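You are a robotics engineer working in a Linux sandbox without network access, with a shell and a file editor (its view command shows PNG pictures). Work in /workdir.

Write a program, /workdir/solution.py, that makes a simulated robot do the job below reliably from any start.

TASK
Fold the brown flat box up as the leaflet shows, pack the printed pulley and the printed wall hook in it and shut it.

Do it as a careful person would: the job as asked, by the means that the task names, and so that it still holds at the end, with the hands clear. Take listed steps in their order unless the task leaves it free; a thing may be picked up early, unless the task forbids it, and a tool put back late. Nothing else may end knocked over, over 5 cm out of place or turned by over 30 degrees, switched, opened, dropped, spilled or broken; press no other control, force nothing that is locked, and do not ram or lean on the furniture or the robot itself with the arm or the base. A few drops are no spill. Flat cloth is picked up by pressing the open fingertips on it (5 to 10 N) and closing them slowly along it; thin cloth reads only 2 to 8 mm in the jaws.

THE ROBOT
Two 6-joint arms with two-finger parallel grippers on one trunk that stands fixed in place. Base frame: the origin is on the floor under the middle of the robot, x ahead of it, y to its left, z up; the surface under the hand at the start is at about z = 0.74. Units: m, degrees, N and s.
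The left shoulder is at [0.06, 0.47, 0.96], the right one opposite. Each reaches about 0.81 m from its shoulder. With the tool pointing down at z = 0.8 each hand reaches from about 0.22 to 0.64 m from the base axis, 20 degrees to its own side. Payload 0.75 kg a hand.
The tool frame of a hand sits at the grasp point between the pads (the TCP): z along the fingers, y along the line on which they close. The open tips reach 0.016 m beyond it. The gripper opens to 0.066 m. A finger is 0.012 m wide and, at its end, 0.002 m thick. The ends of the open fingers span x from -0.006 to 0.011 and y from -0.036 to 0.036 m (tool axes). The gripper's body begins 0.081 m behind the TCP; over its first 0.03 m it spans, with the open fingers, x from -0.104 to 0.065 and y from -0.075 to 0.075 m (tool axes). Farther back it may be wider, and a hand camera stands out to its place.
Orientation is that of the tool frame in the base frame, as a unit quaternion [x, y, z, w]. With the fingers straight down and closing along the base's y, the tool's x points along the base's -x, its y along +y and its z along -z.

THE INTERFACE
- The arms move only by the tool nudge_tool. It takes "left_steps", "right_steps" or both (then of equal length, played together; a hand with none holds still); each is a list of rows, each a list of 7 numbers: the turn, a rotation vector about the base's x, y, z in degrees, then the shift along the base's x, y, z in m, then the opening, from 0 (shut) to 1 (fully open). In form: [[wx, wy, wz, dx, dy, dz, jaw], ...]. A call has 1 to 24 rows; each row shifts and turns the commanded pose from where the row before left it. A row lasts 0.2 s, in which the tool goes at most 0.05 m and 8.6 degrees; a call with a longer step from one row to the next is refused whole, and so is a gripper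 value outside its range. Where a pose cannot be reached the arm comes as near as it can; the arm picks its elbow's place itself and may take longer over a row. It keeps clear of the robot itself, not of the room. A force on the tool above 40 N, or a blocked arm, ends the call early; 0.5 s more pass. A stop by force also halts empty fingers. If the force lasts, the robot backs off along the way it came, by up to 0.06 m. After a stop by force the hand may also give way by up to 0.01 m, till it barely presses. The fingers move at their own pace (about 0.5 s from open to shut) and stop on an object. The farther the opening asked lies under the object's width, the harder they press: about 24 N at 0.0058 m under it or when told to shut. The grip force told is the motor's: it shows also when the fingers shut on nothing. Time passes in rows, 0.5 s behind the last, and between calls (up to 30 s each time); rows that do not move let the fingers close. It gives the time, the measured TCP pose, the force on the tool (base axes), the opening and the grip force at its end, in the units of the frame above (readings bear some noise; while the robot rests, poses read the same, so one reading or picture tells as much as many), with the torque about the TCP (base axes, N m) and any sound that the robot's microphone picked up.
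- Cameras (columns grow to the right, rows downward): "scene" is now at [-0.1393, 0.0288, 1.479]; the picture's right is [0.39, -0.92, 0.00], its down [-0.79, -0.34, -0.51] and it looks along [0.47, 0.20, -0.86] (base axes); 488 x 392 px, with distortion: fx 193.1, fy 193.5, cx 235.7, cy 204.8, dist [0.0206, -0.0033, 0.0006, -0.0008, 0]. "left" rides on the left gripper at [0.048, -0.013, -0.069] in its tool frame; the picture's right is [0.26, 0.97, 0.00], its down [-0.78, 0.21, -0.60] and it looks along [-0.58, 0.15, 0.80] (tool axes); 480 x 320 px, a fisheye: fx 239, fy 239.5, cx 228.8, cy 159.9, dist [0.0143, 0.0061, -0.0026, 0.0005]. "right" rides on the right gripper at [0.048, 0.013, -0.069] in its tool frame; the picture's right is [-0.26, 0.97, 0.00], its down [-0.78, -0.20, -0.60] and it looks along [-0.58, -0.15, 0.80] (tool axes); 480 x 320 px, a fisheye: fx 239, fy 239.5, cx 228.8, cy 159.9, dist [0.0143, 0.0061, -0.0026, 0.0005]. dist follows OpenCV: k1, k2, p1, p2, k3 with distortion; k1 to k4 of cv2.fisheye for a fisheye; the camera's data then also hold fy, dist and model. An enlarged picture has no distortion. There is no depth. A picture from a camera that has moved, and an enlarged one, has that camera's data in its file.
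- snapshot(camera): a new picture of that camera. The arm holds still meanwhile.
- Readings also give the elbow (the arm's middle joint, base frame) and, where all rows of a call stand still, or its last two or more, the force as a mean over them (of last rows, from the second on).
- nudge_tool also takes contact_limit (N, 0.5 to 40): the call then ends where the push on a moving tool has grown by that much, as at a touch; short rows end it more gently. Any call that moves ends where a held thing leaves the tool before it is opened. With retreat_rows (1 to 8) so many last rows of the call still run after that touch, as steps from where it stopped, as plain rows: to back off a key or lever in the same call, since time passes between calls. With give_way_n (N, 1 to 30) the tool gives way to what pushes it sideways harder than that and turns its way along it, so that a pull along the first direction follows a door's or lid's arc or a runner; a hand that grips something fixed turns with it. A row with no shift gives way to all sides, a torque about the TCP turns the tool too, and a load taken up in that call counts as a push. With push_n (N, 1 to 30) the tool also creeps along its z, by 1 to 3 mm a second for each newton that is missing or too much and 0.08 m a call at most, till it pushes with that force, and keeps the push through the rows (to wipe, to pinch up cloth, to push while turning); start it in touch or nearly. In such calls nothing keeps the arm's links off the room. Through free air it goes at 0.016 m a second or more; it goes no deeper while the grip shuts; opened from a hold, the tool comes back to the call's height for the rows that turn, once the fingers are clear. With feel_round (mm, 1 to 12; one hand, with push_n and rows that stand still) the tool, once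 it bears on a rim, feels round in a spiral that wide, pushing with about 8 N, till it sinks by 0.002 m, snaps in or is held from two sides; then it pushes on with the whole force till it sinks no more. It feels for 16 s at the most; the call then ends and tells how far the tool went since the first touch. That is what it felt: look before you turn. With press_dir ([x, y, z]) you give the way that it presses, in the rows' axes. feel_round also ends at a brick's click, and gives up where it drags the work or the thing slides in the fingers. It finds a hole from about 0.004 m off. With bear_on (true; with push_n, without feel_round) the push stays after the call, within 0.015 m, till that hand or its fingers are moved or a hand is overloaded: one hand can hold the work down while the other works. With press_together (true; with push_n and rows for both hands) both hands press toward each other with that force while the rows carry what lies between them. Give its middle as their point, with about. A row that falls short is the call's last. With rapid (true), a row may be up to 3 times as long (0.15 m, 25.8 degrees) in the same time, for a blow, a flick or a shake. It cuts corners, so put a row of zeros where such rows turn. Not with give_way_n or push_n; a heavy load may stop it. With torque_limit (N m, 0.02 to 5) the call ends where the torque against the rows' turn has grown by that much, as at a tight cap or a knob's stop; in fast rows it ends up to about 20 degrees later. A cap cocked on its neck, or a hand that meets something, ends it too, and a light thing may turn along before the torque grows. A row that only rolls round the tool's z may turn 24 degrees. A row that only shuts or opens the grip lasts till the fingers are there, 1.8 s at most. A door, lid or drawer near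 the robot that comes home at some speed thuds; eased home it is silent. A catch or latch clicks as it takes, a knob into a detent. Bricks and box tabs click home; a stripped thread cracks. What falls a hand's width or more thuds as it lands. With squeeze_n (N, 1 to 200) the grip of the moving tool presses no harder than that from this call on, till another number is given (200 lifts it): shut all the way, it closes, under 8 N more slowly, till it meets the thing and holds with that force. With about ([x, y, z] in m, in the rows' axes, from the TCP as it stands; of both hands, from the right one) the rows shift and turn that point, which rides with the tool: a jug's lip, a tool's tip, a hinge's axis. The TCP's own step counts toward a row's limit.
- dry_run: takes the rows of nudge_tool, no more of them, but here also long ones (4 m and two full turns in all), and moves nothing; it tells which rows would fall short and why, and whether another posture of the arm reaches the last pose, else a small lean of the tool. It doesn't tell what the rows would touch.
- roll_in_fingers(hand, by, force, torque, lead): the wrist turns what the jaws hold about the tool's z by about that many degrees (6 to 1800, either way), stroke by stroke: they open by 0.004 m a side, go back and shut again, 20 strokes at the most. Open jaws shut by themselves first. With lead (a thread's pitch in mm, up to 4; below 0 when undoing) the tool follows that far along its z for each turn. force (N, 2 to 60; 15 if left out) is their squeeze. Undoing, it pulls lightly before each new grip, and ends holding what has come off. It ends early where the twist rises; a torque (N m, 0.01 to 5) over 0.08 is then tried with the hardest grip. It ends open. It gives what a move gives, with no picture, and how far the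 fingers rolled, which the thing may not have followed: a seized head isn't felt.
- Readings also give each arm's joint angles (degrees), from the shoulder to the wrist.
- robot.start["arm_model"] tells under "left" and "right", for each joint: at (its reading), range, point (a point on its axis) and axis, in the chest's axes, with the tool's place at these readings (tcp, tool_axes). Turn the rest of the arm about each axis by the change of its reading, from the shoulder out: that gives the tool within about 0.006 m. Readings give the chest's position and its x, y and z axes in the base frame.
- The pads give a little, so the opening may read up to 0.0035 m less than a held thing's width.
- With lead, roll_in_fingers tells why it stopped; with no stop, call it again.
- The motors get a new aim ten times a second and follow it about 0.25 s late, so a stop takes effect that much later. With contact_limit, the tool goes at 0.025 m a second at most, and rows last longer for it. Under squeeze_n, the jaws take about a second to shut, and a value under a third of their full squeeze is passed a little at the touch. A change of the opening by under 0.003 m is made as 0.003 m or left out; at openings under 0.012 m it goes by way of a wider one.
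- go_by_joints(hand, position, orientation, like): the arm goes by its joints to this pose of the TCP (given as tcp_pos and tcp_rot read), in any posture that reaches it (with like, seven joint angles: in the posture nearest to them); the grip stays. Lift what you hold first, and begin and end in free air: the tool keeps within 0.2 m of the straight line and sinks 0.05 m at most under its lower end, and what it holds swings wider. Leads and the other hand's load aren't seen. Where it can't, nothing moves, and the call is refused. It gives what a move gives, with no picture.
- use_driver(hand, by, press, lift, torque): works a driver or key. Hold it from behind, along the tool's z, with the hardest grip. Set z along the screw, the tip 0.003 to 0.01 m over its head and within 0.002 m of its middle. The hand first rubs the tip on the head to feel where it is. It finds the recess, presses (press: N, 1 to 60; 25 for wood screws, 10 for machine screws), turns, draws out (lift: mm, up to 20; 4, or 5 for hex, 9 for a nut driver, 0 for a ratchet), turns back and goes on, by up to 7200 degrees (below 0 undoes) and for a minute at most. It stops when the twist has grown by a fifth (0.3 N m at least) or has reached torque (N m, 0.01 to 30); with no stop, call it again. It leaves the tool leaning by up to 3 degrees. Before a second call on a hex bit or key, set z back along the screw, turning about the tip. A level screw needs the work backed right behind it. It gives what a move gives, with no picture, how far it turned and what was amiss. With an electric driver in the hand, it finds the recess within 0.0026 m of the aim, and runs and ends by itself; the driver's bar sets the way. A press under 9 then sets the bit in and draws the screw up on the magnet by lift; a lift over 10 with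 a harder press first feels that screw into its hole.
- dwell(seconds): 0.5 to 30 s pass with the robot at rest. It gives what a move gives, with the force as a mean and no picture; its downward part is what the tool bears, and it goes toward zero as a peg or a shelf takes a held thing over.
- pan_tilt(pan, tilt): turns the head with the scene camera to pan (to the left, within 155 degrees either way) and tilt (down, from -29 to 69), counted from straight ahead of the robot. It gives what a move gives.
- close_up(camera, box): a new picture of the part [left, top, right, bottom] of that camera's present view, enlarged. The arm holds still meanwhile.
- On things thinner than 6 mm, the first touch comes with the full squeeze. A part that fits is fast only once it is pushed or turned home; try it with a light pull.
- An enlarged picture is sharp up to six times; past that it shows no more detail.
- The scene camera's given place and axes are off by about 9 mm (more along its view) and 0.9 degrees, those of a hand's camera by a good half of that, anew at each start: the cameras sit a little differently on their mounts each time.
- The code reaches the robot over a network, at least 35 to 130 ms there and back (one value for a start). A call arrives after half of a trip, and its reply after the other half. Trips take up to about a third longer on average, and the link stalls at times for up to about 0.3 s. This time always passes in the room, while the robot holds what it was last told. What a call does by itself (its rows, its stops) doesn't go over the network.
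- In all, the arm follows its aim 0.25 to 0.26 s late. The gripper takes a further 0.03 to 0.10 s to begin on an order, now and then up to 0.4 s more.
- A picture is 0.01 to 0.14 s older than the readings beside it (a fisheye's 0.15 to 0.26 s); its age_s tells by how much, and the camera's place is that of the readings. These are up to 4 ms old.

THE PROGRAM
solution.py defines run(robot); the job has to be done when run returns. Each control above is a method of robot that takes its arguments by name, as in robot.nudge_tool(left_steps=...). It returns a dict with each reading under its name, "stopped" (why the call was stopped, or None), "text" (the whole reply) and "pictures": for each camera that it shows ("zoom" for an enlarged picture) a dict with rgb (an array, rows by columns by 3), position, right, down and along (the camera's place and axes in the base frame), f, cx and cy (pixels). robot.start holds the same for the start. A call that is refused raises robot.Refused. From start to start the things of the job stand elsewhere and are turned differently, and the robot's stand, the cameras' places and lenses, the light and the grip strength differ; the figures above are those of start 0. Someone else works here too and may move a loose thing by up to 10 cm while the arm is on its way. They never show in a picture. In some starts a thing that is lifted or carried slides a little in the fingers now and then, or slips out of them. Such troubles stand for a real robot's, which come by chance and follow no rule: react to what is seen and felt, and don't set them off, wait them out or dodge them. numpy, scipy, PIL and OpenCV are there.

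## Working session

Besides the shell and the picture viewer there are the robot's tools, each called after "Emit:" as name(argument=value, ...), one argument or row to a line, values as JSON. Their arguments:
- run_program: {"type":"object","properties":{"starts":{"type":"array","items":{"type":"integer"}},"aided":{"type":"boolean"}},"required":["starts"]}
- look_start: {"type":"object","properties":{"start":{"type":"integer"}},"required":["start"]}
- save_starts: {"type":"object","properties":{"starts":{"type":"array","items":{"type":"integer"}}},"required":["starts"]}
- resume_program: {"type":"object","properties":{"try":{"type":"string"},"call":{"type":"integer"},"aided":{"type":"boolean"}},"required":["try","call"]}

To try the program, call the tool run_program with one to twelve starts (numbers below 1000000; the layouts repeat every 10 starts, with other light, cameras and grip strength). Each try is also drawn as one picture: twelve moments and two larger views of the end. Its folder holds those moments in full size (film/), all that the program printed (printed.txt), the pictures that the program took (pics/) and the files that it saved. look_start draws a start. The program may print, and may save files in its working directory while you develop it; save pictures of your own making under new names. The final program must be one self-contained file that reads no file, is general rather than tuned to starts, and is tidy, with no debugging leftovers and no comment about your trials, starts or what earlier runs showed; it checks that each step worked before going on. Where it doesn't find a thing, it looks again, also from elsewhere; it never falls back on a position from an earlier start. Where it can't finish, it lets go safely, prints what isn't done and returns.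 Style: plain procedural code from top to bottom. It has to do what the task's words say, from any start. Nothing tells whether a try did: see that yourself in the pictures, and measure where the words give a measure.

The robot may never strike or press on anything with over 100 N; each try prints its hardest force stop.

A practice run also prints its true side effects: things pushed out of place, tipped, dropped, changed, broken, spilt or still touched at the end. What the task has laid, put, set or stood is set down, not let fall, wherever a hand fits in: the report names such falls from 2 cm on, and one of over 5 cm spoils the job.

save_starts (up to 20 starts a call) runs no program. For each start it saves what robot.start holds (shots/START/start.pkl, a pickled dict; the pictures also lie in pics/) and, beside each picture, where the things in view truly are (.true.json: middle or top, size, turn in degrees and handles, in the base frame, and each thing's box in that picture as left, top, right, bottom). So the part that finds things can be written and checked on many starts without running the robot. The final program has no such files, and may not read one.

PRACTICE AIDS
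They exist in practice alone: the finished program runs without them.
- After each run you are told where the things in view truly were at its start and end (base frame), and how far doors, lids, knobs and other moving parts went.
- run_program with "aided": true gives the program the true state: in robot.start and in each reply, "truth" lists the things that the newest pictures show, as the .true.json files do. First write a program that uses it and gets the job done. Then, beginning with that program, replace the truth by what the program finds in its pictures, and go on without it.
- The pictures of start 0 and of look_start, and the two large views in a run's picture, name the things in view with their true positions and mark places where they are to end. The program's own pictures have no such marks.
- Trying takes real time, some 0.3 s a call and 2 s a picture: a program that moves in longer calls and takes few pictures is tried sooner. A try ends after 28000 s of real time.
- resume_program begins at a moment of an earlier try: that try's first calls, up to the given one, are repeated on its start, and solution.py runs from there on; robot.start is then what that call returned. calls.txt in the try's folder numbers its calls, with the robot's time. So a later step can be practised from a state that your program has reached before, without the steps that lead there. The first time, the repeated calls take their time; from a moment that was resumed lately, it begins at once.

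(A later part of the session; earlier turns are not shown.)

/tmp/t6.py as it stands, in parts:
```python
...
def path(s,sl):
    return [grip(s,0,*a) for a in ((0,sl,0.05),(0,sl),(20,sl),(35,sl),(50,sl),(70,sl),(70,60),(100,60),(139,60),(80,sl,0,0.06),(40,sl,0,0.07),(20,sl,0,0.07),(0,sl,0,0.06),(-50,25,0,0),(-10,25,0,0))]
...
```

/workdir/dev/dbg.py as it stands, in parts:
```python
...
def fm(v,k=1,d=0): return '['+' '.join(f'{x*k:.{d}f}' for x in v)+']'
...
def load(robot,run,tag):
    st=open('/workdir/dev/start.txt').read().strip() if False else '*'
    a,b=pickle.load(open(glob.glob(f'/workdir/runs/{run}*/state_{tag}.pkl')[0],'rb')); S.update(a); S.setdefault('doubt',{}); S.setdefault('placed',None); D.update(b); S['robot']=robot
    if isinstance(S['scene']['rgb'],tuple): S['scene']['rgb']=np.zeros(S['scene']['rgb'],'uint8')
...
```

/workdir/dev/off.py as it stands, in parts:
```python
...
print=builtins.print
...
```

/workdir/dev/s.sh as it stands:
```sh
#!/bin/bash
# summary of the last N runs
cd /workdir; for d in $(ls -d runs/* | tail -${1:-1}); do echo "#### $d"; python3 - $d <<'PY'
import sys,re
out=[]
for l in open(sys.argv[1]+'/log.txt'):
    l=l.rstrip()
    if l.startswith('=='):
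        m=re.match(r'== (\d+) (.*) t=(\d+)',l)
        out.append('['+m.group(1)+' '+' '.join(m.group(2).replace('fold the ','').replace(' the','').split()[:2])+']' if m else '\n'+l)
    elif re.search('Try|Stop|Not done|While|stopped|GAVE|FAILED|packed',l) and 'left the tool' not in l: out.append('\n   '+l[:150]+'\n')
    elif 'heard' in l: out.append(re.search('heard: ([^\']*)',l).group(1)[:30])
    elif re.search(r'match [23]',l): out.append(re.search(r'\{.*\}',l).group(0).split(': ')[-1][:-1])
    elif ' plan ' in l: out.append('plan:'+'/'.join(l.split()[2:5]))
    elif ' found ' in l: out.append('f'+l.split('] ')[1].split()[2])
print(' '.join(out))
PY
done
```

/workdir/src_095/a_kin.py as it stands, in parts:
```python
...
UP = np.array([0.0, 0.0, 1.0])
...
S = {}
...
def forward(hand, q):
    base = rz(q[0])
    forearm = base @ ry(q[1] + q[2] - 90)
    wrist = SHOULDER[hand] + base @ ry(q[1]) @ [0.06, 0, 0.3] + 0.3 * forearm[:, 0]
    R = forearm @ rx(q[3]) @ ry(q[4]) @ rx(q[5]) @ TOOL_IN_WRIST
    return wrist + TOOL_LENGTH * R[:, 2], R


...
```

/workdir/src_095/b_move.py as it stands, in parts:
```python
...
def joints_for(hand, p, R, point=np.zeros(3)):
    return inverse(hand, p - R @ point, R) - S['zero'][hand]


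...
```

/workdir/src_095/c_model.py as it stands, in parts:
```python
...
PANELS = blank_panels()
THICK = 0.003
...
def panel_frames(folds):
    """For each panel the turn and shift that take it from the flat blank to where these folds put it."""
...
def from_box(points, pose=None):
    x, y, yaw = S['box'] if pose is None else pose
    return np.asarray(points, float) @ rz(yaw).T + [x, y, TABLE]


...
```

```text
truly, at the end (base frame, m): brown flat box middle [0.418, 0.055, 0.741], turned -175.0 degrees; printed pulley middle [0.391, 0.046, 0.752], turned 142.0 degrees; brown flat box inside top [0.418, 0.053, 0.743], turned -175.0 degrees; printed wall hook middle [0.46, 0.045, 0.752], turned -86.0 degrees; brown flat box wall top middle [0.411, 0.128, 0.79], turned to 88.7 degrees (shut 90.0, open 0.0); brown flat box front wall middle [0.411, 0.131, 0.766], turned to 89.4 degrees (shut 90.0, open 0.0); brown flat box inner wall middle [0.412, 0.124, 0.766], turned to 90.4 degrees (shut 90.0, open 0.0); brown flat box lid flap middle [0.412, 0.12, 0.763], turned to 84.5 degrees (shut 90.0, open 0.0); brown flat box lid middle [0.418, 0.048, 0.786], turned to 95.1 degrees (shut 90.0, open 0.0); brown flat box right lid wing middle [0.342, 0.043, 0.768], turned to 92.6 degrees (shut 90.0, open 0.0); brown flat box right side middle [0.336, 0.048, 0.766], turned to 89.7 degrees (shut 90.0, open 0.0); folded teal t-shirt middle [0.392, -0.515, 0.771], turned -89.0 degrees; brown flat box left lid wing middle [0.495, 0.057, 0.768], turned to 87.8 degrees (shut 90.0, open 0.0); brown flat box left side middle [0.499, 0.062, 0.766], turned to 89.7 degrees (shut 90.0, open 0.0); folded teal t-shirt middle [0.395, -0.51, 0.75], turned -91.0 degrees; gear crank middle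 [0.445, 0.372, 0.754], turned -90.0 degrees
truly, parts that move: brown flat box right lid wing turns from 90 (shut) to 0 (open) degrees: 0 at the start, 0 to 159.6 on the way, 92.6 at the end; brown flat box lid turns from 90 (shut) to 0 (open) degrees: 0 at the start, -8.9 to 95.1 on the way, 95.1 at the end; brown flat box back wall turns from 90 (shut) to 0 (open) degrees: -0 at the start, -1.2 to 90.6 on the way, 87.5 at the end; brown flat box right back ear turns from 90 (shut) to 0 (open) degrees: 0 at the start, -3 to 148.6 on the way, 89.5 at the end; brown flat box lid flap turns from 90 (shut) to 0 (open) degrees: 0 at the start, -21.9 to 103.4 on the way, 84.5 at the end; brown flat box left lid wing turns from 90 (shut) to 0 (open) degrees: 0 at the start, -0.9 to 155.7 on the way, 87.8 at the end; brown flat box left back ear turns from 90 (shut) to 0 (open) degrees: 0 at the start, -2 to 149.3 on the way, 89.5 at the end; brown flat box right side turns from 90 (shut) to 0 (open) degrees: 0 at the start, 0 to 136 on the way, 89.7 at the end

start 88806: the program ran to its end; ended at 964 s after 460 calls; force stops 0; side effects: none; picture: runs/097_start88806/film.png
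truly, at the start (base frame, m): brown flat box middle [0.434, 0.014, 0.741], turned 170.0 degrees; printed pulley middle [0.653, 0.134, 0.749], turned 99.0 degrees; brown flat box inside top [0.434, 0.012, 0.743], turned 170.0 degrees; printed wall hook middle [0.566, -0.216, 0.749], turned -100.0 degrees; brown flat box right front ear middle [0.348, 0.133, 0.741], turned to -0.0 degrees (shut 90.0, open 0.0); brown flat box inner wall middle [0.461, 0.166, 0.741], turned to 0.0 degrees (shut 90.0, open 0.0); brown flat box wall top middle [0.456, 0.14, 0.741], turned to -0.0 degrees (shut 90.0, open 0.0); brown flat box front wall middle [0.452, 0.113, 0.741], turned to -0.0 degrees (shut 90.0, open 0.0); brown flat box right lid wing middle [0.306, -0.166, 0.741], turned to 0.0 degrees (shut 90.0, open 0.0); brown flat box right back ear middle [0.313, -0.067, 0.741], turned to 0.0 degrees (shut 90.0, open 0.0); brown flat box right side middle [0.33, 0.032, 0.741], turned to -0.0 degrees (shut 90.0, open 0.0); brown flat box lid middle [0.4, -0.18, 0.741], turned to 0.0 degrees (shut 90.0, open 0.0); pin cap middle [0.375, 0.345, 0.746], turned 90.0 degrees; brown flat box back wall middle [0.417, -0.086, 0.741], turned to -0.0 degrees (shut 90.0, open 0.0); brown flat box left front ear middle [0.556, 0.096, 0.741], turned to -0.0 degrees (shut 90.0, open 0.0); gear crank middle [0.445, 0.372, 0.754], turned -90.0 degrees
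truly, at the end (base frame, m): brown flat box middle [0.417, 0.027, 0.741], turned -178.0 degrees; printed pulley middle [0.389, 0.023, 0.752], turned 130.0 degrees; brown flat box wall top middle [0.415, 0.1, 0.79], turned to 90.4 degrees (shut 90.0, open 0.0); brown flat box front wall middle [0.414, 0.103, 0.766], turned to 89.4 degrees (shut 90.0, open 0.0); brown flat box inner wall middle [0.415, 0.096, 0.766], turned to 88.8 degrees (shut 90.0, open 0.0); brown flat box lid flap middle [0.415, 0.092, 0.763], turned to 84.6 degrees (shut 90.0, open 0.0); brown flat box lid middle [0.418, 0.02, 0.786], turned to 95.1 degrees (shut 90.0, open 0.0); folded teal t-shirt middle [0.392, -0.515, 0.771], turned -89.0 degrees; brown flat box right side middle [0.336, 0.024, 0.766], turned to 89.7 degrees (shut 90.0, open 0.0); brown flat box right lid wing middle [0.342, 0.019, 0.768], turned to 93.7 degrees (shut 90.0, open 0.0); folded teal t-shirt middle [0.395, -0.511, 0.75], turned -91.0 degrees; gear crank middle [0.445, 0.372, 0.754], turned -90.0 degrees; brown flat box left side middle [0.499, 0.03, 0.766], turned to 89.7 degrees (shut 90.0, open 0.0); brown flat box back wall middle [0.42, -0.051, 0.766], turned to 87.6 degrees (shut 90.0, open 0.0); three-armed bridge middle [0.588, 0.365, 0.746], turned -90.0 degrees; sun gear middle [0.385, 0.535, 0.769], turned -83.0 degrees
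truly, parts that move: brown flat box right front ear turns from 90 (shut) to 0 (open) degrees: -0 at the start, -1.8 to 125.4 on the way, 89.6 at the end; brown flat box inner wall turns from 90 (shut) to 0 (open) degrees: 0 at the start, 0 to 106.9 on the way, 88.8 at the end; brown flat box wall top turns from 90 (shut) to 0 (open) degrees: -0 at the start, -0.2 to 97.7 on the way, 90.4 at the end; brown flat box front wall turns from 90 (shut) to 0 (open) degrees: -0 at the start, -0.3 to 95 on the way, 89.4 at the end; brown flat box right lid wing turns from 90 (shut) to 0 (open) degrees: 0 at the start, 0 to 158.5 on the way, 93.7 at the end; brown flat box right back ear turns from 90 (shut) to 0 (open) degrees: 0 at the start, -1.1 to 151.5 on the way, 90.2 at the end; brown flat box right side turns from 90 (shut) to 0 (open) degrees: -0 at the start, -0 to 134.8 on the way, 89.7 at the end; brown flat box lid turns from 90 (shut) to 0 (open) degrees: 0 at the start, -7.3 to 95.1 on the way, 95.1 at the end

start 12347: the program ran to its end; ended at 895 s after 485 calls; force stops 0; side effects: print box right side is still touched; picture: runs/097_start12347/film.png
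truly, at the start (base frame, m): brown flat box middle [0.483, 0.05, 0.742], turned 164.0 degrees; printed pulley middle [0.655, 0.1, 0.749], turned 90.0 degrees; brown flat box inside top [0.483, 0.049, 0.743], turned 164.0 degrees; printed wall hook middle [0.639, -0.081, 0.749], turned -109.0 degrees; brown flat box right front ear middle [0.41, 0.178, 0.741], turned to 0.0 degrees (shut 90.0, open 0.0); brown flat box right side middle [0.382, 0.079, 0.742], turned to 0.0 degrees (shut 90.0, open 0.0); brown flat box front wall middle [0.511, 0.147, 0.741], turned to 0.0 degrees (shut 90.0, open 0.0); brown flat box wall top middle [0.519, 0.173, 0.741], turned to 0.0 degrees (shut 90.0, open 0.0); pin cap middle [0.375, 0.345, 0.746], turned 90.0 degrees; brown flat box inner wall middle [0.526, 0.199, 0.741], turned to 0.0 degrees (shut 90.0, open 0.0); gear crank middle [0.445, 0.372, 0.754], turned -90.0 degrees; brown flat box right back ear middle [0.354, -0.017, 0.742], turned to 0.0 degrees (shut 90.0, open 0.0); folded teal t-shirt middle [0.392, -0.515, 0.771], turned -89.0 degrees; pin cap middle [0.375, 0.4, 0.746], turned 90.0 degrees; folded teal t-shirt middle [0.395, -0.51, 0.75], turned -91.0 degrees; brown flat box back wall middle [0.456, -0.047, 0.741], turned to -0.0 degrees (shut 90.0, open 0.0)
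truly, at the end (base frame, m): brown flat box middle [0.313, -0.293, 1.005], turned -129.0 degrees; printed pulley middle [0.315, -0.333, 0.941], turned -111.0 degrees; brown flat box inside top [0.314, -0.295, 1.005], turned -129.0 degrees; printed wall hook middle [0.417, -0.012, 0.749], turned -107.0 degrees; brown flat box left back ear middle [0.318, -0.362, 0.938], turned to 85.3 degrees (shut 90.0, open 0.0); brown flat box left side middle [0.347, -0.288, 0.927], turned to 89.1 degrees (shut 90.0, open 0.0); brown flat box back wall middle [0.296, -0.386, 0.987], turned to 41.8 degrees (shut 90.0, open 0.0); brown flat box right back ear middle [0.304, -0.378, 1.045], turned to 89.6 degrees (shut 90.0, open 0.0); brown flat box wall top middle [0.383, -0.243, 1.023], turned to 89.4 degrees (shut 90.0, open 0.0); brown flat box inner wall middle [0.359, -0.238, 1.021], turned to 89.8 degrees (shut 90.0, open 0.0); brown flat box front wall middle [0.362, -0.231, 1.022], turned to 89.4 degrees (shut 90.0, open 0.0); brown flat box right side middle [0.325, -0.315, 1.087], turned to 89.2 degrees (shut 90.0, open 0.0); brown flat box lid middle [0.331, -0.474, 0.977], turned to -0.4 degrees (shut 90.0, open 0.0); brown flat box left lid wing middle [0.36, -0.458, 0.904], turned to 88.2 degrees (shut 90.0, open 0.0); brown flat box right lid wing middle [0.339, -0.483, 1.053], turned to 95.7 degrees (shut 90.0, open 0.0); folded teal t-shirt middle [0.392, -0.515, 0.771], turned -89.0 degrees
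truly, parts that move: brown flat box right front ear turns from 90 (shut) to 0 (open) degrees: 0 at the start, -2.9 to 125.6 on the way, 89.6 at the end; brown flat box right side turns from 90 (shut) to 0 (open) degrees: 0 at the start, 0 to 135.5 on the way, 89.2 at the end; brown flat box front wall turns from 90 (shut) to 0 (open) degrees: 0 at the start, -0.2 to 95.6 on the way, 89.4 at the end; brown flat box wall top turns from 90 (shut) to 0 (open) degrees: 0 at the start, -0.2 to 97.5 on the way, 89.4 at the end; brown flat box inner wall turns from 90 (shut) to 0 (open) degrees: 0 at the start, 0 to 106.7 on the way, 89.8 at the end; brown flat box right back ear turns from 90 (shut) to 0 (open) degrees: 0 at the start, -2.3 to 151.3 on the way, 89.6 at the end; brown flat box back wall turns from 90 (shut) to 0 (open) degrees: -0 at the start, -1.1 to 90.5 on the way, 41.8 at the end; brown flat box lid flap turns from 90 (shut) to 0 (open) degrees: 0 at the start, -22.4 to 96.6 on the way, 56.1 at the end

start 450018: the program ran to its end; ended at 1025 s after 532 calls; force stops 0; side effects: none; picture: runs/097_start450018/film.png
truly, at the start (base frame, m): brown flat box middle [0.479, 0.077, 0.741], turned 162.0 degrees; printed pulley middle [0.655, 0.1, 0.749], turned 90.0 degrees; brown flat box inside top [0.479, 0.076, 0.743], turned 162.0 degrees; printed wall hook middle [0.652, -0.205, 0.749], turned -60.0 degrees; brown flat box lid flap middle [0.39, -0.196, 0.741], turned to 0.0 degrees (shut 90.0, open 0.0); brown flat box lid middle [0.418, -0.109, 0.741], turned to 0.0 degrees (shut 90.0, open 0.0); brown flat box left lid wing middle [0.508, -0.142, 0.741], turned to 0.0 degrees (shut 90.0, open 0.0); brown flat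 box right lid wing middle [0.327, -0.082, 0.741], turned to 0.0 degrees (shut 90.0, open 0.0); brown flat box back wall middle [0.448, -0.018, 0.741], turned to -0.0 degrees (shut 90.0, open 0.0); brown flat box left back ear middle [0.548, -0.051, 0.741], turned to 0.0 degrees (shut 90.0, open 0.0); brown flat box right back ear middle [0.348, 0.015, 0.741], turned to 0.0 degrees (shut 90.0, open 0.0); brown flat box right side middle [0.379, 0.11, 0.741], turned to -0.0 degrees (shut 90.0, open 0.0); brown flat box right front ear middle [0.411, 0.208, 0.741], turned to -0.0 degrees (shut 90.0, open 0.0); pin cap middle [0.375, 0.345, 0.746], turned 90.0 degrees; brown flat box front wall middle [0.511, 0.173, 0.741], turned to -0.0 degrees (shut 90.0, open 0.0); brown flat box wall top middle [0.519, 0.199, 0.741], turned to -0.0 degrees (shut 90.0, open 0.0)
truly, at the end (base frame, m): brown flat box middle [0.419, 0.057, 0.741], turned -177.0 degrees; printed pulley middle [0.388, 0.049, 0.752], turned 123.0 degrees; brown flat box wall top middle [0.415, 0.13, 0.79], turned to 89.3 degrees (shut 90.0, open 0.0); brown flat box front wall middle [0.415, 0.133, 0.766], turned to 89.4 degrees (shut 90.0, open 0.0); brown flat box inner wall middle [0.415, 0.127, 0.766], turned to 90.4 degrees (shut 90.0, open 0.0); brown flat box lid flap middle [0.416, 0.122, 0.767], turned to 85.2 degrees (shut 90.0, open 0.0); brown flat box lid middle [0.419, 0.05, 0.788], turned to 93.9 degrees (shut 90.0, open 0.0); brown flat box right lid wing middle [0.343, 0.048, 0.769], turned to 93.5 degrees (shut 90.0, open 0.0); brown flat box right side middle [0.337, 0.053, 0.766], turned to 89.4 degrees (shut 90.0, open 0.0); folded teal t-shirt middle [0.392, -0.515, 0.771],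 turned -89.0 degrees; brown flat box left lid wing middle [0.496, 0.056, 0.769], turned to 91.0 degrees (shut 90.0, open 0.0); brown flat box left side middle [0.501, 0.061, 0.766], turned to 89.4 degrees (shut 90.0, open 0.0); folded teal t-shirt middle [0.395, -0.511, 0.75], turned -91.0 degrees; gear crank middle [0.445, 0.372, 0.754], turned -90.0 degrees; brown flat box back wall middle [0.423, -0.021, 0.766], turned to 87.4 degrees (shut 90.0, open 0.0); three-armed bridge middle [0.588, 0.365, 0.746], turned -90.0 degrees
truly, parts that move: brown flat box lid flap turns from 90 (shut) to 0 (open) degrees: 0 at the start, -21.2 to 97.8 on the way, 85.2 at the end; brown flat box lid turns from 90 (shut) to 0 (open) degrees: 0 at the start, -11.7 to 93.9 on the way, 93.9 at the end; brown flat box left lid wing turns from 90 (shut) to 0 (open) degrees: 0 at the start, -0.6 to 154.1 on the way, 91 at the end; brown flat box right lid wing turns from 90 (shut) to 0 (open) degrees: 0 at the start, 0 to 158.4 on the way, 93.5 at the end; brown flat box back wall turns from 90 (shut) to 0 (open) degrees: -0 at the start, -1.1 to 90.6 on the way, 87.4 at the end; brown flat box left back ear turns from 90 (shut) to 0 (open) degrees: 0 at the start, -1.8 to 150.1 on the way, 89.5 at the end; brown flat box right back ear turns from 90 (shut) to 0 (open) degrees: 0 at the start, -1.4 to 147.6 on the way, 89.5 at the end; brown flat box right side turns from 90 (shut) to 0 (open) degrees: -0 at the start, -0 to 135 on the way, 89.4 at the end

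start 999999: the program ran to its end; ended at 909 s after 500 calls; force stops 1, the hardest at 40 N; side effects: print box right side is still touched; picture: runs/097_start999999/film.png
truly, at the start (base frame, m): brown flat box middle [0.421, -0.054, 0.741], turned -165.0 degrees; printed pulley middle [0.597, 0.15, 0.749], turned 81.0 degrees; brown flat box inside top [0.422, -0.055, 0.743], turned -165.0 degrees; printed wall hook middle [0.649, -0.184, 0.749], turned -116.0 degrees; planet gear middle [0.41, 0.772, 0.752], turned 112.0 degrees; planet gear middle [0.385, 0.695, 0.752], turned 101.0 degrees; ring gear middle [0.56, 0.715, 0.748], turned -90.0 degrees; sun gear middle [0.385, 0.535, 0.769], turned -83.0 degrees; gear set base middle [0.535, 0.54, 0.763], turned -90.0 degrees; folded teal t-shirt middle [0.392, -0.515, 0.771], turned -89.0 degrees; folded teal t-shirt middle [0.395, -0.511, 0.75], turned -91.0 degrees; pin cap middle [0.375, 0.455, 0.746], turned 90.0 degrees; pin cap middle [0.375, 0.4, 0.746], turned 90.0 degrees
truly, at the end (base frame, m): brown flat box middle [0.32, -0.284, 1.001], turned -142.0 degrees; printed pulley middle [0.322, -0.326, 0.94], turned -118.0 degrees; brown flat box inside top [0.321, -0.286, 1.001], turned -142.0 degrees; printed wall hook middle [0.414, -0.018, 0.749], turned -109.0 degrees; brown flat box left back ear middle [0.325, -0.355, 0.936], turned to 85.2 degrees (shut 90.0, open 0.0); brown flat box left side middle [0.356, -0.282, 0.924], turned to 89.1 degrees (shut 90.0, open 0.0); brown flat box back wall middle [0.301, -0.377, 0.986], turned to 41.4 degrees (shut 90.0, open 0.0); brown flat box right back ear middle [0.307, -0.368, 1.044], turned to 88.3 degrees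 (shut 90.0, open 0.0); brown flat box wall top middle [0.39, -0.235, 1.02], turned to 89.2 degrees (shut 90.0, open 0.0); brown flat box inner wall middle [0.367, -0.229, 1.017], turned to 89.9 degrees (shut 90.0, open 0.0); brown flat box right side middle [0.328, -0.304, 1.084], turned to 89.1 degrees (shut 90.0, open 0.0); brown flat box front wall middle [0.369, -0.223, 1.018], turned to 89.4 degrees (shut 90.0, open 0.0); brown flat box lid middle [0.333, -0.467, 0.979], turned to -0.4 degrees (shut 90.0, open 0.0); brown flat box left lid wing middle [0.364, -0.454, 0.908], turned to 93.5 degrees (shut 90.0, open 0.0); brown flat box right lid wing middle [0.338, -0.474, 1.056], turned to 94.5 degrees (shut 90.0, open 0.0); folded teal t-shirt middle [0.392, -0.515, 0.771], turned -89.0 degrees
truly, parts that move: brown flat box lid flap turns from 90 (shut) to 0 (open) degrees: 0 at the start, -12.5 to 96.3 on the way, 55.9 at the end; brown flat box right lid wing turns from 90 (shut) to 0 (open) degrees: 0 at the start, 0 to 158.2 on the way, 94.5 at the end; brown flat box lid turns from 90 (shut) to 0 (open) degrees: 0 at the start, -12.3 to 11.6 on the way, -0.4 at the end; brown flat box inner wall turns from 90 (shut) to 0 (open) degrees: 0 at the start, 0 to 107.7 on the way, 89.9 at the end; brown flat box wall top turns from 90 (shut) to 0 (open) degrees: -0 at the start, -0.2 to 97.5 on the way, 89.2 at the end; brown flat box front wall turns from 90 (shut) to 0 (open) degrees: -0 at the start, -0.2 to 95.6 on the way, 89.4 at the end; brown flat box right front ear turns from 90 (shut) to 0 (open) degrees: -0 at the start, -0.1 to 125.5 on the way, 89.6 at the end; brown flat box left front ear turns from 90 (shut) to 0 (open) degrees: -0 at the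 start, -1.2 to 128.8 on the way, 89.6 at the end
```

```bash
cd /workdir && dev/s.sh 10
```

```text
#### runs/097_start12347
[40 near side] 87 [111 far side] 83 [156 back ears] [179 front ears] [217 front wall] 54 [248 lock front] click, click 92 92 [290 back wall] 0 [314 far wing] 90 [336 near wing] 116 [358 flap in] 54 [370 pack pulley] f0.97 plan:left/35/0 f0.97 plan:left/10/0 f0.95 [407 pack wall] f0.90 plan:right/35/0 f0.91 plan:right/30/0 f0.91 plan:right/25/0 f0.90 plan:right/10/0 f0.90 
   Trying to pack the wall hook: the box was not found.
 
   Trying to pack the wall hook: the box was not found.
 
   Trying to pack the wall hook: the box was not found.
 
   Trying to pack the wall hook: the box was not found.
 
   Not done: pack the wall hook, shut the lid.
 
== end 485 t=895 box [237 -883 265] 70/86 sN=89 sF=89 fN=90 fF=90 bN=90 bF=85 F=89 T=89 I=90 B=42 wN=96 wF=88 P=56
#### runs/097_start3335
[40 near side] 92 [85 far side] 83 [130 back ears] [153 front ears] [191 front wall] 
      ! 220 ['stopped in row 2 (left hand): the force on the tool passed its limit at 40 N (the readings are from after the stop); the commanded pose is 
 
   Trying to fold the front wall up: a move ended early: stopped in row 2 (left hand): the force on the tool passed its limit at 40 N (the readings are f
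 54 [256 lock front] click, click 92 94 [314 back wall] 0 [338 far wing] 88 [361 near wing] 116 [382 flap in] 52 [394 pack pulley] f0.95 plan:left/30/0 f0.95 plan:left/0/0 f0.91 [431 pack wall] f0.91 plan:right/35/0 f0.89 plan:right/30/0 f0.90 plan:right/10/0 f0.88 [476 shut lid] 
   The box is folded, packed and shut.
 
== end 516 t=1021 box [1 28 1] 1/0 sN=90 sF=90 fN=90 fF=90 bN=90 bF=90 F=89 T=89 I=90 B=88 L=95 wN=93 wF=88 P=84
#### runs/097_start41230
[40 near side] 
      ! 88 ['stopped in row 9 (right hand): the force on the tool passed its limit at 40 N (the readings are from after the stop); the commanded pose is 
 
   Trying to fold the near side up: a move ended early: stopped in row 9 (right hand): the force on the tool passed its limit at 40 N (the readings are f
 81 [123 far side] 83 [179 back ears] [202 front ears] [255 front wall] 54 [286 lock front] click, click 94 96 [332 back wall] 0 [356 far wing] 96 [380 near wing] 132 [404 flap in] 60 [416 pack pulley] f0.94 plan:left/30/0 f0.95 plan:left/5/0 f0.92 [453 pack wall] f0.90 plan:right/30/0 f0.89 plan:right/20/180 f0.90 plan:right/0/180 f0.88 [498 shut lid] 
   The box is folded, packed and shut.
 
== end 538 t=1043 box [-1 36 1] 2/0 sN=89 sF=89 fN=90 fF=90 bN=90 bF=89 F=90 T=91 I=90 B=87 L=94 wN=88 wF=92 P=85
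#### runs/097_start450018
[40 near side] 145 [133 far side] 83 [178 back ears] [201 front ears] [254 front wall] 52 [285 lock front] click, click 92 92 [329 back wall] 0 [353 far wing] 94 [377 near wing] 116 [398 flap in] 58 [410 pack pulley] f0.95 plan:left/35/0 f0.95 plan:left/10/0 f0.95 plan:left/10/0 f0.94 [460 pack wall] f0.90 plan:right/20/180 f0.90 plan:right/0/180 f0.89 [492 shut lid] 
   The box is folded, packed and shut.
 
== end 532 t=1025 box [1 28 1] 0/0 sN=89 sF=89 fN=90 fF=90 bN=90 bF=90 F=89 T=89 I=90 B=87 L=94 wN=94 wF=91 P=85
#### runs/097_start5553
[40 near side] 83 [96 far side] 83 [141 back ears] [164 front ears] [217 front wall] 54 [248 lock front] click, click 90 92 [293 back wall] 0 [317 far wing] 98 [340 near wing] 134 [361 flap in] 54 [373 pack pulley] f0.96 plan:left/10/0 f0.94 [397 pack wall] f0.91 plan:right/10/0 f0.89 [416 shut lid] 
   The box is folded, packed and shut.
 
== end 456 t=888 box [-6 26 1] 1/0 sN=90 sF=90 fN=90 fF=90 bN=89 bF=89 F=90 T=92 I=88 B=88 L=94 wN=92 wF=94 P=84
#### runs/097_start612344
[40 near side] 110 [122 far side] 83 [178 back ears] [201 front ears] [254 front wall] 54 [285 lock front] click, click 92 94 [329 back wall] 0 [353 far wing] 96 [376 near wing] 124 [399 flap in] 58 [411 pack pulley] f0.94 plan:left/35/0 f0.95 plan:left/10/0 f0.91 [448 pack wall] f0.91 plan:right/25/0 f0.91 plan:right/10/0 f0.88 [480 shut lid] 
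   The box is folded, packed and shut.
 
== end 520 t=1023 box [-0 1 1] 1/0 sN=90 sF=90 fN=90 fF=90 bN=91 bF=91 F=89 T=91 I=89 B=88 L=95 wN=93 wF=93 P=85
#### runs/097_start7771
[40 near side] 147 [100 far side] 83 [145 back ears] [168 front ears] [206 front wall] 
      ! 213 ['stopped in row 2 (left hand): the force on the tool passed its limit at 40 N (the readings are from after the stop); the commanded pose is 
 
   Trying to fold the front wall up: a move ended early: stopped in row 2 (left hand): the force on the tool passed its limit at 40 N (the readings are f
 54 [249 lock front] click, click 92 92 [294 back wall] 0 [318 far wing] 100 [341 near wing] 100 [362 flap in] 58 [374 pack pulley] f0.94 plan:left/40/0 f0.95 plan:left/25/0 f0.96 plan:left/0/0 f0.93 [424 pack wall] f0.90 plan:right/10/0 f0.87 [443 shut lid] 
   The box is folded, packed and shut.
 
== end 483 t=942 box [-9 34 1] 1/0 sN=89 sF=89 fN=90 fF=90 bN=90 bF=90 F=90 T=90 I=90 B=87 L=94 wN=94 wF=93 P=84
#### runs/097_start88806
[40 near side] 93 [85 far side] 83 [141 back ears] [164 front ears] [202 front wall] 52 [233 lock front] click, click 94 94 [283 back wall] 0 [307 far wing] 96 [330 near wing] 138 [351 flap in] 58 [363 pack pulley] f0.97 plan:left/30/0 f0.97 plan:left/0/0 f0.96 [400 pack wall] f0.92 plan:right/0/180 f0.89 [420 shut lid] 
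   The box is folded, packed and shut.
 
== end 460 t=964 box [1 1 1] 0/0 sN=90 sF=90 fN=90 fF=90 bN=90 bF=90 F=89 T=90 I=89 B=88 L=95 wN=94 wF=93 P=85
#### runs/097_start90212
[40 near side] 81 [122 far side] 80 [167 back ears] [190 front ears] [228 front wall] 52 [259 lock front] click, click 92 92 [303 back wall] 0 [327 far wing] 96 [350 near wing] 132 [371 flap in] 58 [383 pack pulley] f0.76 plan:left/10/0 f0.92 [410 pack wall] f0.90 plan:right/30/180 f0.90 plan:right/5/0 f0.89 [444 shut lid] 
   The box is folded, packed and shut.
 
== end 484 t=960 box [-7 23 1] -0/0 sN=90 sF=89 fN=90 fF=90 bN=90 bF=90 F=90 T=90 I=90 B=88 L=94 wN=94 wF=93 P=85
#### runs/097_start999999
[40 near side] 147 [133 far side] 81 [193 back ears] [216 front ears] [254 front wall] 
      ! 261 ['stopped in row 2 (left hand): the force on the tool passed its limit at 40 N (the readings are from after the stop); the commanded pose is 
 
   Trying to fold the front wall up: a move ended early: stopped in row 2 (left hand): the force on the tool passed its limit at 40 N (the readings are f
 54 [297 lock front] click, click 92 94 [339 back wall] 0 [363 far wing] 98 [386 near wing] 128 [409 flap in] 58 [421 pack pulley] f0.95 plan:left/10/0 f0.92 [445 pack wall] f0.89 plan:right/30/0 f0.91 plan:right/10/0 f0.89 
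   Trying to pack the wall hook: the box was not found.
 
   Trying to pack the wall hook: the box was not found.
 
   Trying to pack the wall hook: the box was not found.
 
   Trying to pack the wall hook: the box was not found.
 
   Not done: pack the wall hook, shut the lid.
 
== end 500 t=909 box [254 -860 261] 58/84 sN=89 sF=89 fN=90 fF=90 bN=88 bF=85 F=89 T=89 I=90 B=41 wN=95 wF=94 P=56
```

```bash
cd /workdir && for r in 097_start12347 097_start999999; do echo "## $r"; awk '/== .*pack the wall hook/{f=1} f' runs/$r/log.txt | cut -c1-200 | tail -42 | head -32; done
```

```text
## 097_start12347
436 grip_part:8 r [275 -105 64] e [-0 -1 -0] F [-11 -13 4] g66.0/0 box [-4 1 1] 0/0
438 grip_part:17 r [296 -83 10] e [0 0 0] F [-15 -17 5] g33.0/0 box [-4 1 1] 0/0
439 grip_part:18 r [297 -82 9] e [1 0 2] F [-15 -17 7] g6.0/23 box [-4 1 1] 0/0
440 pack:14 r [263 -99 9] e [2 0 2] F [14 16 -5] g6.0/23 box [-4 1 1] 0/0
441 release:1 r [260 -99 8] e [0 0 1] F [4 6 -5] g19.9/0 box [-4 1 1] 0/0
442 release:2 r [236 -124 77] e [-1 -0 -2] F [11 14 -7] g19.9/0 box [-4 1 1] 0/0
443 rise:2 r [234 -123 208] e [-3 0 -2] F [-1 1 -8] g19.9/0 box [-4 1 1] 0/0
446 found wall hook [0.606 -0.195] 264 1 0.90 ([0.606, -0.193, 0.749], -96.0, 0)
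447   match 1 [3.5 -2.5 -0.4] {'back': 40, 'lid': 0} 0.93
447 located [0.383 0.003 -19.400] None box [-4 1 1] 0/0 sN=89 sF=89 fN=90 fF=90 bN=90 bF=90 F=89 T=89 I=90 B=40 wN=96 wF=88 P=56 t=856
447 plan right 10 0 [-0 -0 0]
449 grip_part:8 r [252 -110 64] e [-1 -0 -1] F [-14 -16 3] g65.7/0 box [-4 1 1] 0/0
451 grip_part:17 r [260 -100 5] e [-1 0 -1] F [-12 -15 4] g33.3/0 box [-4 1 1] 0/0
452 grip_part:18 r [262 -99 4] e [0 1 -0] F [-16 -19 4] g6.0/23 box [-4 1 1] 0/0
453 pack:17 r [260 -101 75] e [-2 -1 -4] F [-2 -1 -7] g6.0/24 box [-4 1 1] 0/0
455 pack:21 r [28 12 12] e [2 1 4] F [2 3 7] g6.0/23 box [-62 11 76] 9/68
456 release:1 r [26 9 8] e [0 -1 1] F [1 6 -4] g19.9/0 box [-65 11 79] 9/73 B=42
457 release:2 r [13 1 81] e [-1 -2 -5] F [5 18 -6] g20.1/0 box [-79 15 107] 49/81
458 rise:2 r [13 2 207] e [-1 -0 -3] F [-6 -27 -8] g20.1/0 box [-74 16 231] 38/78
461 found wall hook [0.420 -0.014] 252 1 0.90 ([0.417, -0.012, 0.749], -107.0, 0)
462   match 1 [70.5 733.5 -70.4] {'back': 40, 'lid': 0} 0.40
463   match 1 [70.5 909.5 -70.4] {'back': 40, 'lid': 0} 0.00
464   match 1 [70.5 908.5 -70.4] {'back': 40, 'lid': 0} 0.00
465   match 1 [70.5 908.5 -70.4] {'back': 40, 'lid': 0} 0.00
Trying to pack the wall hook: the box was not found.
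468   match 1 [69.5 909.5 -69.4] {'back': 40, 'lid': 0} 0.00
469   match 1 [69.5 909.5 -69.4] {'back': 40, 'lid': 0} 0.00
470   match 1 [69.5 909.5 -69.4] {'back': 40, 'lid': 0} 0.00
471   match 1 [69.5 909.5 -69.4] {'back': 40, 'lid': 0} 0.00
Trying to pack the wall hook: the box was not found.
474   match 1 [69.5 910.5 -69.4] {'back': 40, 'lid': 0} 0.00
475   match 1 [69.5 910.5 -69.4] {'back': 40, 'lid': 0} 0.00
## 097_start999999
451 grip_part:8 r [290 -85 64] e [0 -0 1] F [-12 -13 4] g65.6/0 box [-4 -3 1] 0/0
453 grip_part:17 r [311 -64 12] e [-0 1 1] F [-17 -16 4] g33.3/0 box [-4 -3 1] 0/0
454 grip_part:18 r [312 -63 10] e [0 0 2] F [-17 -17 5] g5.8/33 box [-4 -3 1] 0/0
455 pack:14 r [246 -102 10] e [4 1 2] F [13 14 -7] g5.8/33 box [-4 -3 1] 0/0
456 release:1 r [246 -102 10] e [4 1 2] F [-4 -3 -1] g19.7/0 box [-4 -3 1] 0/0
457 release:2 r [216 -132 75] e [0 1 -2] F [11 11 -7] g19.7/0 box [-4 -3 1] 0/0
458 rise:2 r [216 -132 211] e [-0 1 1] F [-0 0 -9] g19.7/0 box [-4 -3 1] 0/0
461 found wall hook [0.579 -0.196] 248 1 0.91 ([0.574, -0.198, 0.749], -113.0, 0)
462   match 1 [5.0 1.5 -0.2] {'back': 42, 'lid': 0} 0.92
462 located [0.378 0.003 -20.200] None box [-4 -3 1] 0/0 sN=89 sF=89 fN=90 fF=90 bN=88 bF=89 F=89 T=89 I=90 B=41 wN=95 wF=94 P=56 t=871
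462 plan right 10 0 [-0 -0 0]
464 grip_part:8 r [238 -110 63] e [1 0 -2] F [-13 -15 2] g66.0/0 box [-4 -3 1] 0/0
466 grip_part:17 r [247 -102 5] e [2 0 -1] F [-13 -13 5] g33.3/0 box [-4 -3 1] 0/0
467 grip_part:18 r [249 -100 5] e [3 1 1] F [-10 -10 4] g5.8/33 box [-4 -3 1] 0/0
468 pack:17 r [247 -103 76] e [2 -1 -4] F [2 3 -7] g5.8/33 box [-4 -3 1] 0/0
470 pack:21 r [31 15 13] e [6 4 6] F [4 8 10] g5.8/33 box [-56 14 77] 5/70
471 release:1 r [28 13 11] e [3 2 4] F [-2 -10 -4] g19.7/0 box [-61 13 79] 5/74
472 release:2 r [17 -1 80] e [1 -1 -6] F [5 17 -7] g19.7/0 box [-77 14 110] 53/84 bF=86
473 rise:2 r [16 1 198] e [-1 1 -12] F [-0 -2 -7] g19.7/0 box [-74 16 227] 45/81
476 found wall hook [0.420 -0.017] 252 1 0.89 ([0.414, -0.018, 0.749], -109.0, 0)
477   match 1 [58.0 726.5 -58.2] {'back': 42, 'lid': 0} 0.08
478   match 1 [58.0 894.5 -58.2] {'back': 42, 'lid': 0} 0.00
479   match 1 [58.0 894.5 -58.2] {'back': 42, 'lid': 0} 0.00
480   match 1 [58.0 894.5 -58.2] {'back': 42, 'lid': 0} 0.00
Trying to pack the wall hook: the box was not found.
483   match 1 [59.0 894.5 -58.2] {'back': 42, 'lid': 0} 0.00
484   match 1 [59.0 894.5 -58.2] {'back': 42, 'lid': 0} 0.00
485   match 1 [59.0 894.5 -58.2] {'back': 42, 'lid': 0} 0.00
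486   match 1 [59.0 894.5 -58.2] {'back': 42, 'lid': 0} 0.00
Trying to pack the wall hook: the box was not found.
489   match 1 [58.0 894.5 -58.2] {'back': 42, 'lid': 0} 0.00
490   match 1 [58.0 894.5 -58.2] {'back': 42, 'lid': 0} 0.00
```

View /workdir/runs/097_start12347/film.png

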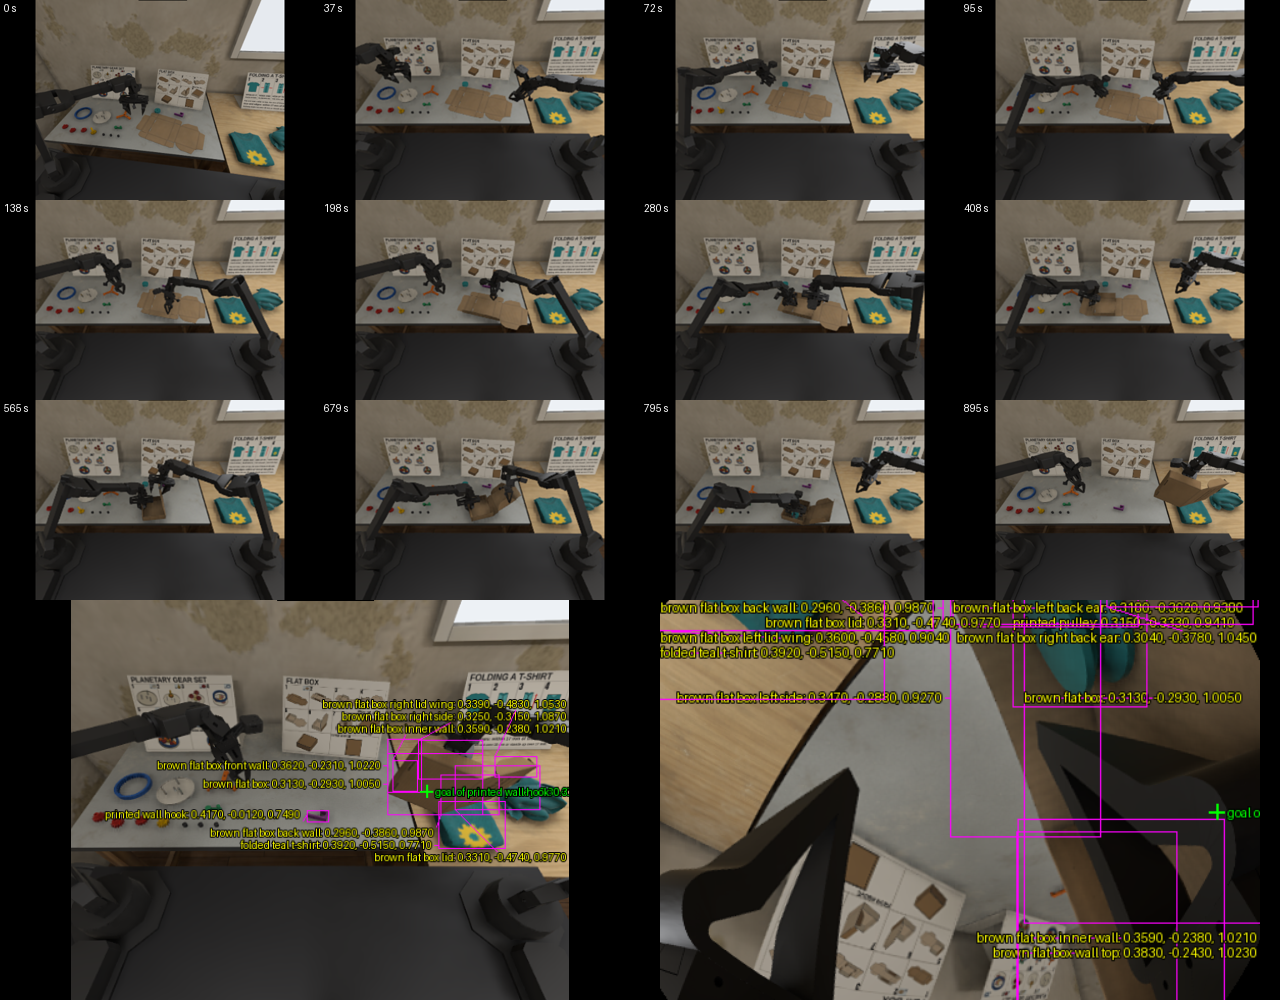

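```bash
cd /workdir && cat dev/off.py; sed -n 1,30p dev/reach.py; sed -n 450,460p runs/097_start12347/calls.txt | cut -c1-200
```

```text
import sys,json,glob
exec(''.join(open(f).read() for f in sorted(glob.glob('/workdir/src/*.py')))+open('/workdir/dev/dbg.py').read())
from PIL import Image
print=builtins.print
def getpic(f):
    p=json.load(open(f[:-4]+'.json')); p={k:(np.array(v) if isinstance(v,list) else v) for k,v in p.items()}
    p['rgb']=np.array(Image.open(f).convert('RGB')); return p
def bright(a):
    a=a/255.; return np.ascontiguousarray((np.clip(a/np.percentile(a,99.5),0,1)**0.7*255).astype('uint8'))
def sheet(ims,c=4,f='/tmp/all.png'):
    h=max(i.shape[0] for i in ims); w=max(i.shape[1] for i in ims); W=np.zeros((h*((len(ims)+c-1)//c),w*min(c,len(ims)),3),'uint8')
    for k,i in enumerate(ims): W[k//c*h:k//c*h+i.shape[0],k%c*w:k%c*w+i.shape[1]]=i
    Image.fromarray(W).save(f)
# offline: joint margins of every step under perturbations
exec(open('/workdir/dev/off.py').read())
import collections
rng=np.random.default_rng(0)
class R0:
    def __getattr__(s,k): return lambda **a: dict(S['reading'],text='',stopped=None)
REC=collections.defaultdict(list)
def note(r): return r
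def play(tracks,rest=0,**o):
    w=where(skip=('line','wait','play','swing','where','together','fly','rise','<module>'))
    for h,tr in tracks.items():
        for q,o in tr:
            m=np.minimum(q-JOINT_LOW,JOINT_HIGH-q); p,Rm=forward(h,q+S['zero'][h]); H=p+(HULL+END)@Rm.T
            REC[cur].append((m.min(),h,int(m.argmin())+1,w[0] if w else '',np.maximum(H[:,0]-0.21,H[:,2]-0.81).min(),H[:,2].min()-TABLE))
        q,o=tr[-1]; S['aim'][h]=q; S['opening'][h]=o; p,Rm=forward(h,q)
        S['reading'].update({h+'_tcp_pos':p,h+'_tcp_rot':Rotation.from_matrix(Rm).as_quat(),h+'_finger_gap':max(o,0.008),h+'_grasp_force':20*(o<0.003)+2})
    S['clicks']+=1
_jm=joint_margin
def line_track(hand,ways,point=TIP,_f=line_track):
    global joint_margin
    joint_margin=lambda q:9
    try: return _f(hand,ways,point)
    finally: joint_margin=_jm
joints_near=joints_for
def locate(): pass
watch_box=locate
def check_fold(*a): pass
def learn_command(*a): pass
FOLDS={6:dict(inner=90),7:dict(inner=90,back=42,lid=0),12:dict(inner=90,back=42,lid=0),5:dict(top=20,front=54)}
def trial(i,pose=None,n=24,dp=0.011,da=4.2):
450 861.1 s snapshot
451 864.2 s nudge_tool
452 866.0 s nudge_tool
453 868.2 s nudge_tool
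454 870.8 s nudge_tool
455 874.0 s nudge_tool
456 875.4 s nudge_tool
457 877.8 s nudge_tool
458 879.5 s nudge_tool
459 882.5 s nudge_tool
460 882.5 s close_up
```

```bash
cd /workdir && cat > /tmp/c1.py <<'EOF'
exec(open('/workdir/dev/off.py').read())
import re,os
def box_points(folds,step=0.008):
    out={}
    for name,(A,a) in panel_frames(folds).items():
        o=np.array(PANELS[name][3],'float32'); lo,hi=o.min(0),o.max(0)
        P=[(x,y,THICK/2) for x in np.linspace(lo[0],hi[0],2+int((hi[0]-lo[0])/step)) for y in np.linspace(lo[1],hi[1],2+int((hi[1]-lo[1])/step)) if cv2.pointPolygonTest(1000*o,(1000*float(x),1000*float(y)),True)>-1]
        out[name]=from_box(np.array(P)@A.T+a)
    return out
BOXES={'rail':((-0.02,0.032),(-0.075,0.075),(-0.105,-0.075)),'bracket':((-0.105,-0.03),(-0.022,0.022),(-0.14,-0.083)),'cam':((0.035,0.065),(-0.028,0.028),(-0.095,-0.062))}
def dist(p,R,BP):
    best=(9,)
    for n,P in BP.items():
        L=(P-p)@R
        for b,lim in BOXES.items():
            lim=np.array(lim); d=np.maximum(lim[:,0]-L,L-lim[:,1]).max(1).min()
            if d<best[0]: best=(d,n,b)
    return best
for run in sorted(glob.glob('/workdir/runs/097_*')+glob.glob('/workdir/runs/095_*')):
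    L=[l for l in open(run+'/log.txt') if re.match(r'\d+ pack:(17|21)',l)]
    for a,b in zip(L,L[1:]):
        if 'pack:17' in a and 'pack:21' in b:
            hand={'l':'left','r':'right'}[a.split()[2]]
            load(None,os.path.basename(run),a.split()[0]); q0=S['aim'][hand].copy(); BP=box_points(S['folds'])
            load(None,os.path.basename(run),b.split()[0]); p1,R1,_=S['goal'][hand]; q1=joints_for(hand,p1+0.072*UP,R1)
            ds=[dist(*forward(hand,q0+t*(q1-q0)+S['zero'][hand]),BP)+(round(t,2),) for t in np.linspace(0,1,21)]+[dist(p1+z*UP,R1,BP)+('z%.2f'%z,) for z in (0.05,0.03,0)]
            m=min(ds)
            print(os.path.basename(run),hand,fm(q0),fm(q1),'%.0f'%(m[0]*1000),m[1:],b.split('box')[1].strip())
EOF
python3 /tmp/c1.py
```

```text
095_start11 left [-28 48 58 1 73 -2] [-58 45 65 4 71 -42] 31 ('near side', 'cam', 'z0.00') [-9 3 1] 2/0
095_start11 right [28 55 45 0 70 -47] [56 51 53 -6 68 -11] 29 ('near back ear', 'cam', 'z0.00') [-8 5 1] 2/0
095_start13 left [-32 49 57 0 64 -1] [-61 41 71 7 60 -44] 28 ('near side', 'cam', 'z0.00') [-4 -3 1] 0/0
095_start13 right [26 60 34 2 78 -63] [54 50 54 -5 71 -18] 29 ('near side', 'rail', 'z0.00') [-4 -3 1] 0/0
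095_start20 left [-29 52 51 3 73 0] [-58 45 64 6 68 -39] 31 ('near side', 'cam', 'z0.00') [-1 7 1] 1/0
095_start20 right [30 47 59 2 71 80] [51 52 49 2 76 -21] 30 ('far wing', 'cam', np.float64(0.45)) [-1 7 1] 1/0
095_start22 left [-28 55 44 -2 71 7] [-60 41 72 6 60 -37] 28 ('near side', 'cam', 'z0.00') [-4 -6 1] -0/0
095_start22 right [28 50 54 -2 73 66] [50 52 50 3 80 -22] 30 ('far side', 'cam', 'z0.00') [-3 -6 1] -0/0
095_start28 left [-30 51 52 1 75 -2] [-58 48 58 1 72 -39] 35 ('near side', 'cam', 'z0.00') [3 1 1] 0/0
095_start28 right [28 51 53 1 76 86] [51 52 51 1 77 -17] 32 ('far wing', 'cam', 'z0.00') [3 1 1] 0/0
095_start29 left [-31 64 28 2 80 0] [-61 41 72 9 61 -43] 28 ('near side', 'cam', 'z0.00') [-5 -2 1] 0/0
095_start29 right [30 49 55 1 67 -37] [55 49 57 -3 67 -16] 28 ('near back ear', 'cam', 'z0.00') [-4 -1 1] 0/0
097_start12347 left [-31 63 30 3 78 -0] [-61 41 72 11 60 -44] 28 ('near side', 'cam', 'z0.00') [-4 1 1] 0/0
097_start12347 right [30 55 46 -2 69 -55] [57 51 52 -9 69 -13] 29 ('near side', 'rail', 'z0.00') [-62 11 76] 9/68
097_start3335 left [-28 50 53 -4 76 3] [-56 48 58 -4 74 -36] 35 ('near side', 'cam', 'z0.00') [-0 -2 1] -0/0
097_start3335 right [32 63 30 -3 77 -35] [55 49 56 -7 65 -13] 28 ('near back ear', 'cam', 'z0.00') [-0 -2 1] -0/0
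097_start41230 left [-29 52 51 3 74 0] [-59 44 65 6 68 -40] 31 ('near side', 'cam', 'z0.00') [-1 8 1] 2/0
097_start41230 right [30 47 60 2 71 84] [52 52 51 2 75 -21] 31 ('far wing', 'cam', np.float64(0.6)) [-0 8 1] 2/0
097_start450018 left [-31 57 41 1 70 -2] [-61 41 72 9 58 -45] 28 ('near side', 'cam', 'z0.00') [3 1 1] -0/0
097_start450018 right [28 51 52 1 77 86] [51 52 51 1 77 -17] 33 ('far wing', 'cam', 'z0.00') [4 -0 1] -0/0
097_start5553 left [-32 48 57 -0 64 -1] [-61 41 71 7 60 -45] 28 ('near side', 'cam', 'z0.00') [-4 -5 1] -0/0
097_start5553 right [26 60 36 2 77 -67] [55 51 53 -5 72 -18] 29 ('near side', 'rail', 'z0.00') [-3 -2 1] 1/0
097_start612344 left [-28 59 36 -3 74 2] [-59 41 71 4 60 -42] 28 ('near side', 'cam', 'z0.00') [2 -2 1] 0/0
097_start612344 right [32 54 47 -3 68 -42] [55 50 55 -7 65 -20] 28 ('near back ear', 'cam', 'z0.00') [2 -1 1] 0/0
097_start7771 left [-28 51 53 1 80 -2] [-57 48 59 1 77 -40] 35 ('near side', 'cam', 'z0.00') [-9 2 1] 1/0
097_start7771 right [28 55 45 0 71 -47] [56 50 54 -6 68 -10] 29 ('near back ear', 'cam', 'z0.00') [-9 4 1] 2/0
097_start88806 left [-28 51 52 -1 77 1] [-57 47 59 -1 73 -36] 35 ('near side', 'cam', 'z0.00') [2 1 1] -0/0
097_start88806 right [28 50 54 1 75 129] [51 52 51 1 77 -16] 34 ('far wing', 'cam', 'z0.00') [2 1 1] 0/0
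097_start90212 left [-21 51 52 -2 67 7] [-60 41 71 6 60 -37] 28 ('near side', 'cam', 'z0.00') [-3 -4 1] 1/0
097_start90212 right [30 55 44 -2 78 -103] [50 52 51 3 80 157] 9 ('far wing', 'bracket', 'z0.00') [-3 -4 1] 1/0
097_start999999 left [-31 64 28 2 79 0] [-61 41 72 9 61 -43] 28 ('near side', 'cam', 'z0.00') [-4 -3 1] 0/0
097_start999999 right [30 49 57 1 66 -40] [55 48 57 -4 67 -15] 28 ('near back ear', 'cam', 'z0.00') [-56 14 77] 5/70
```

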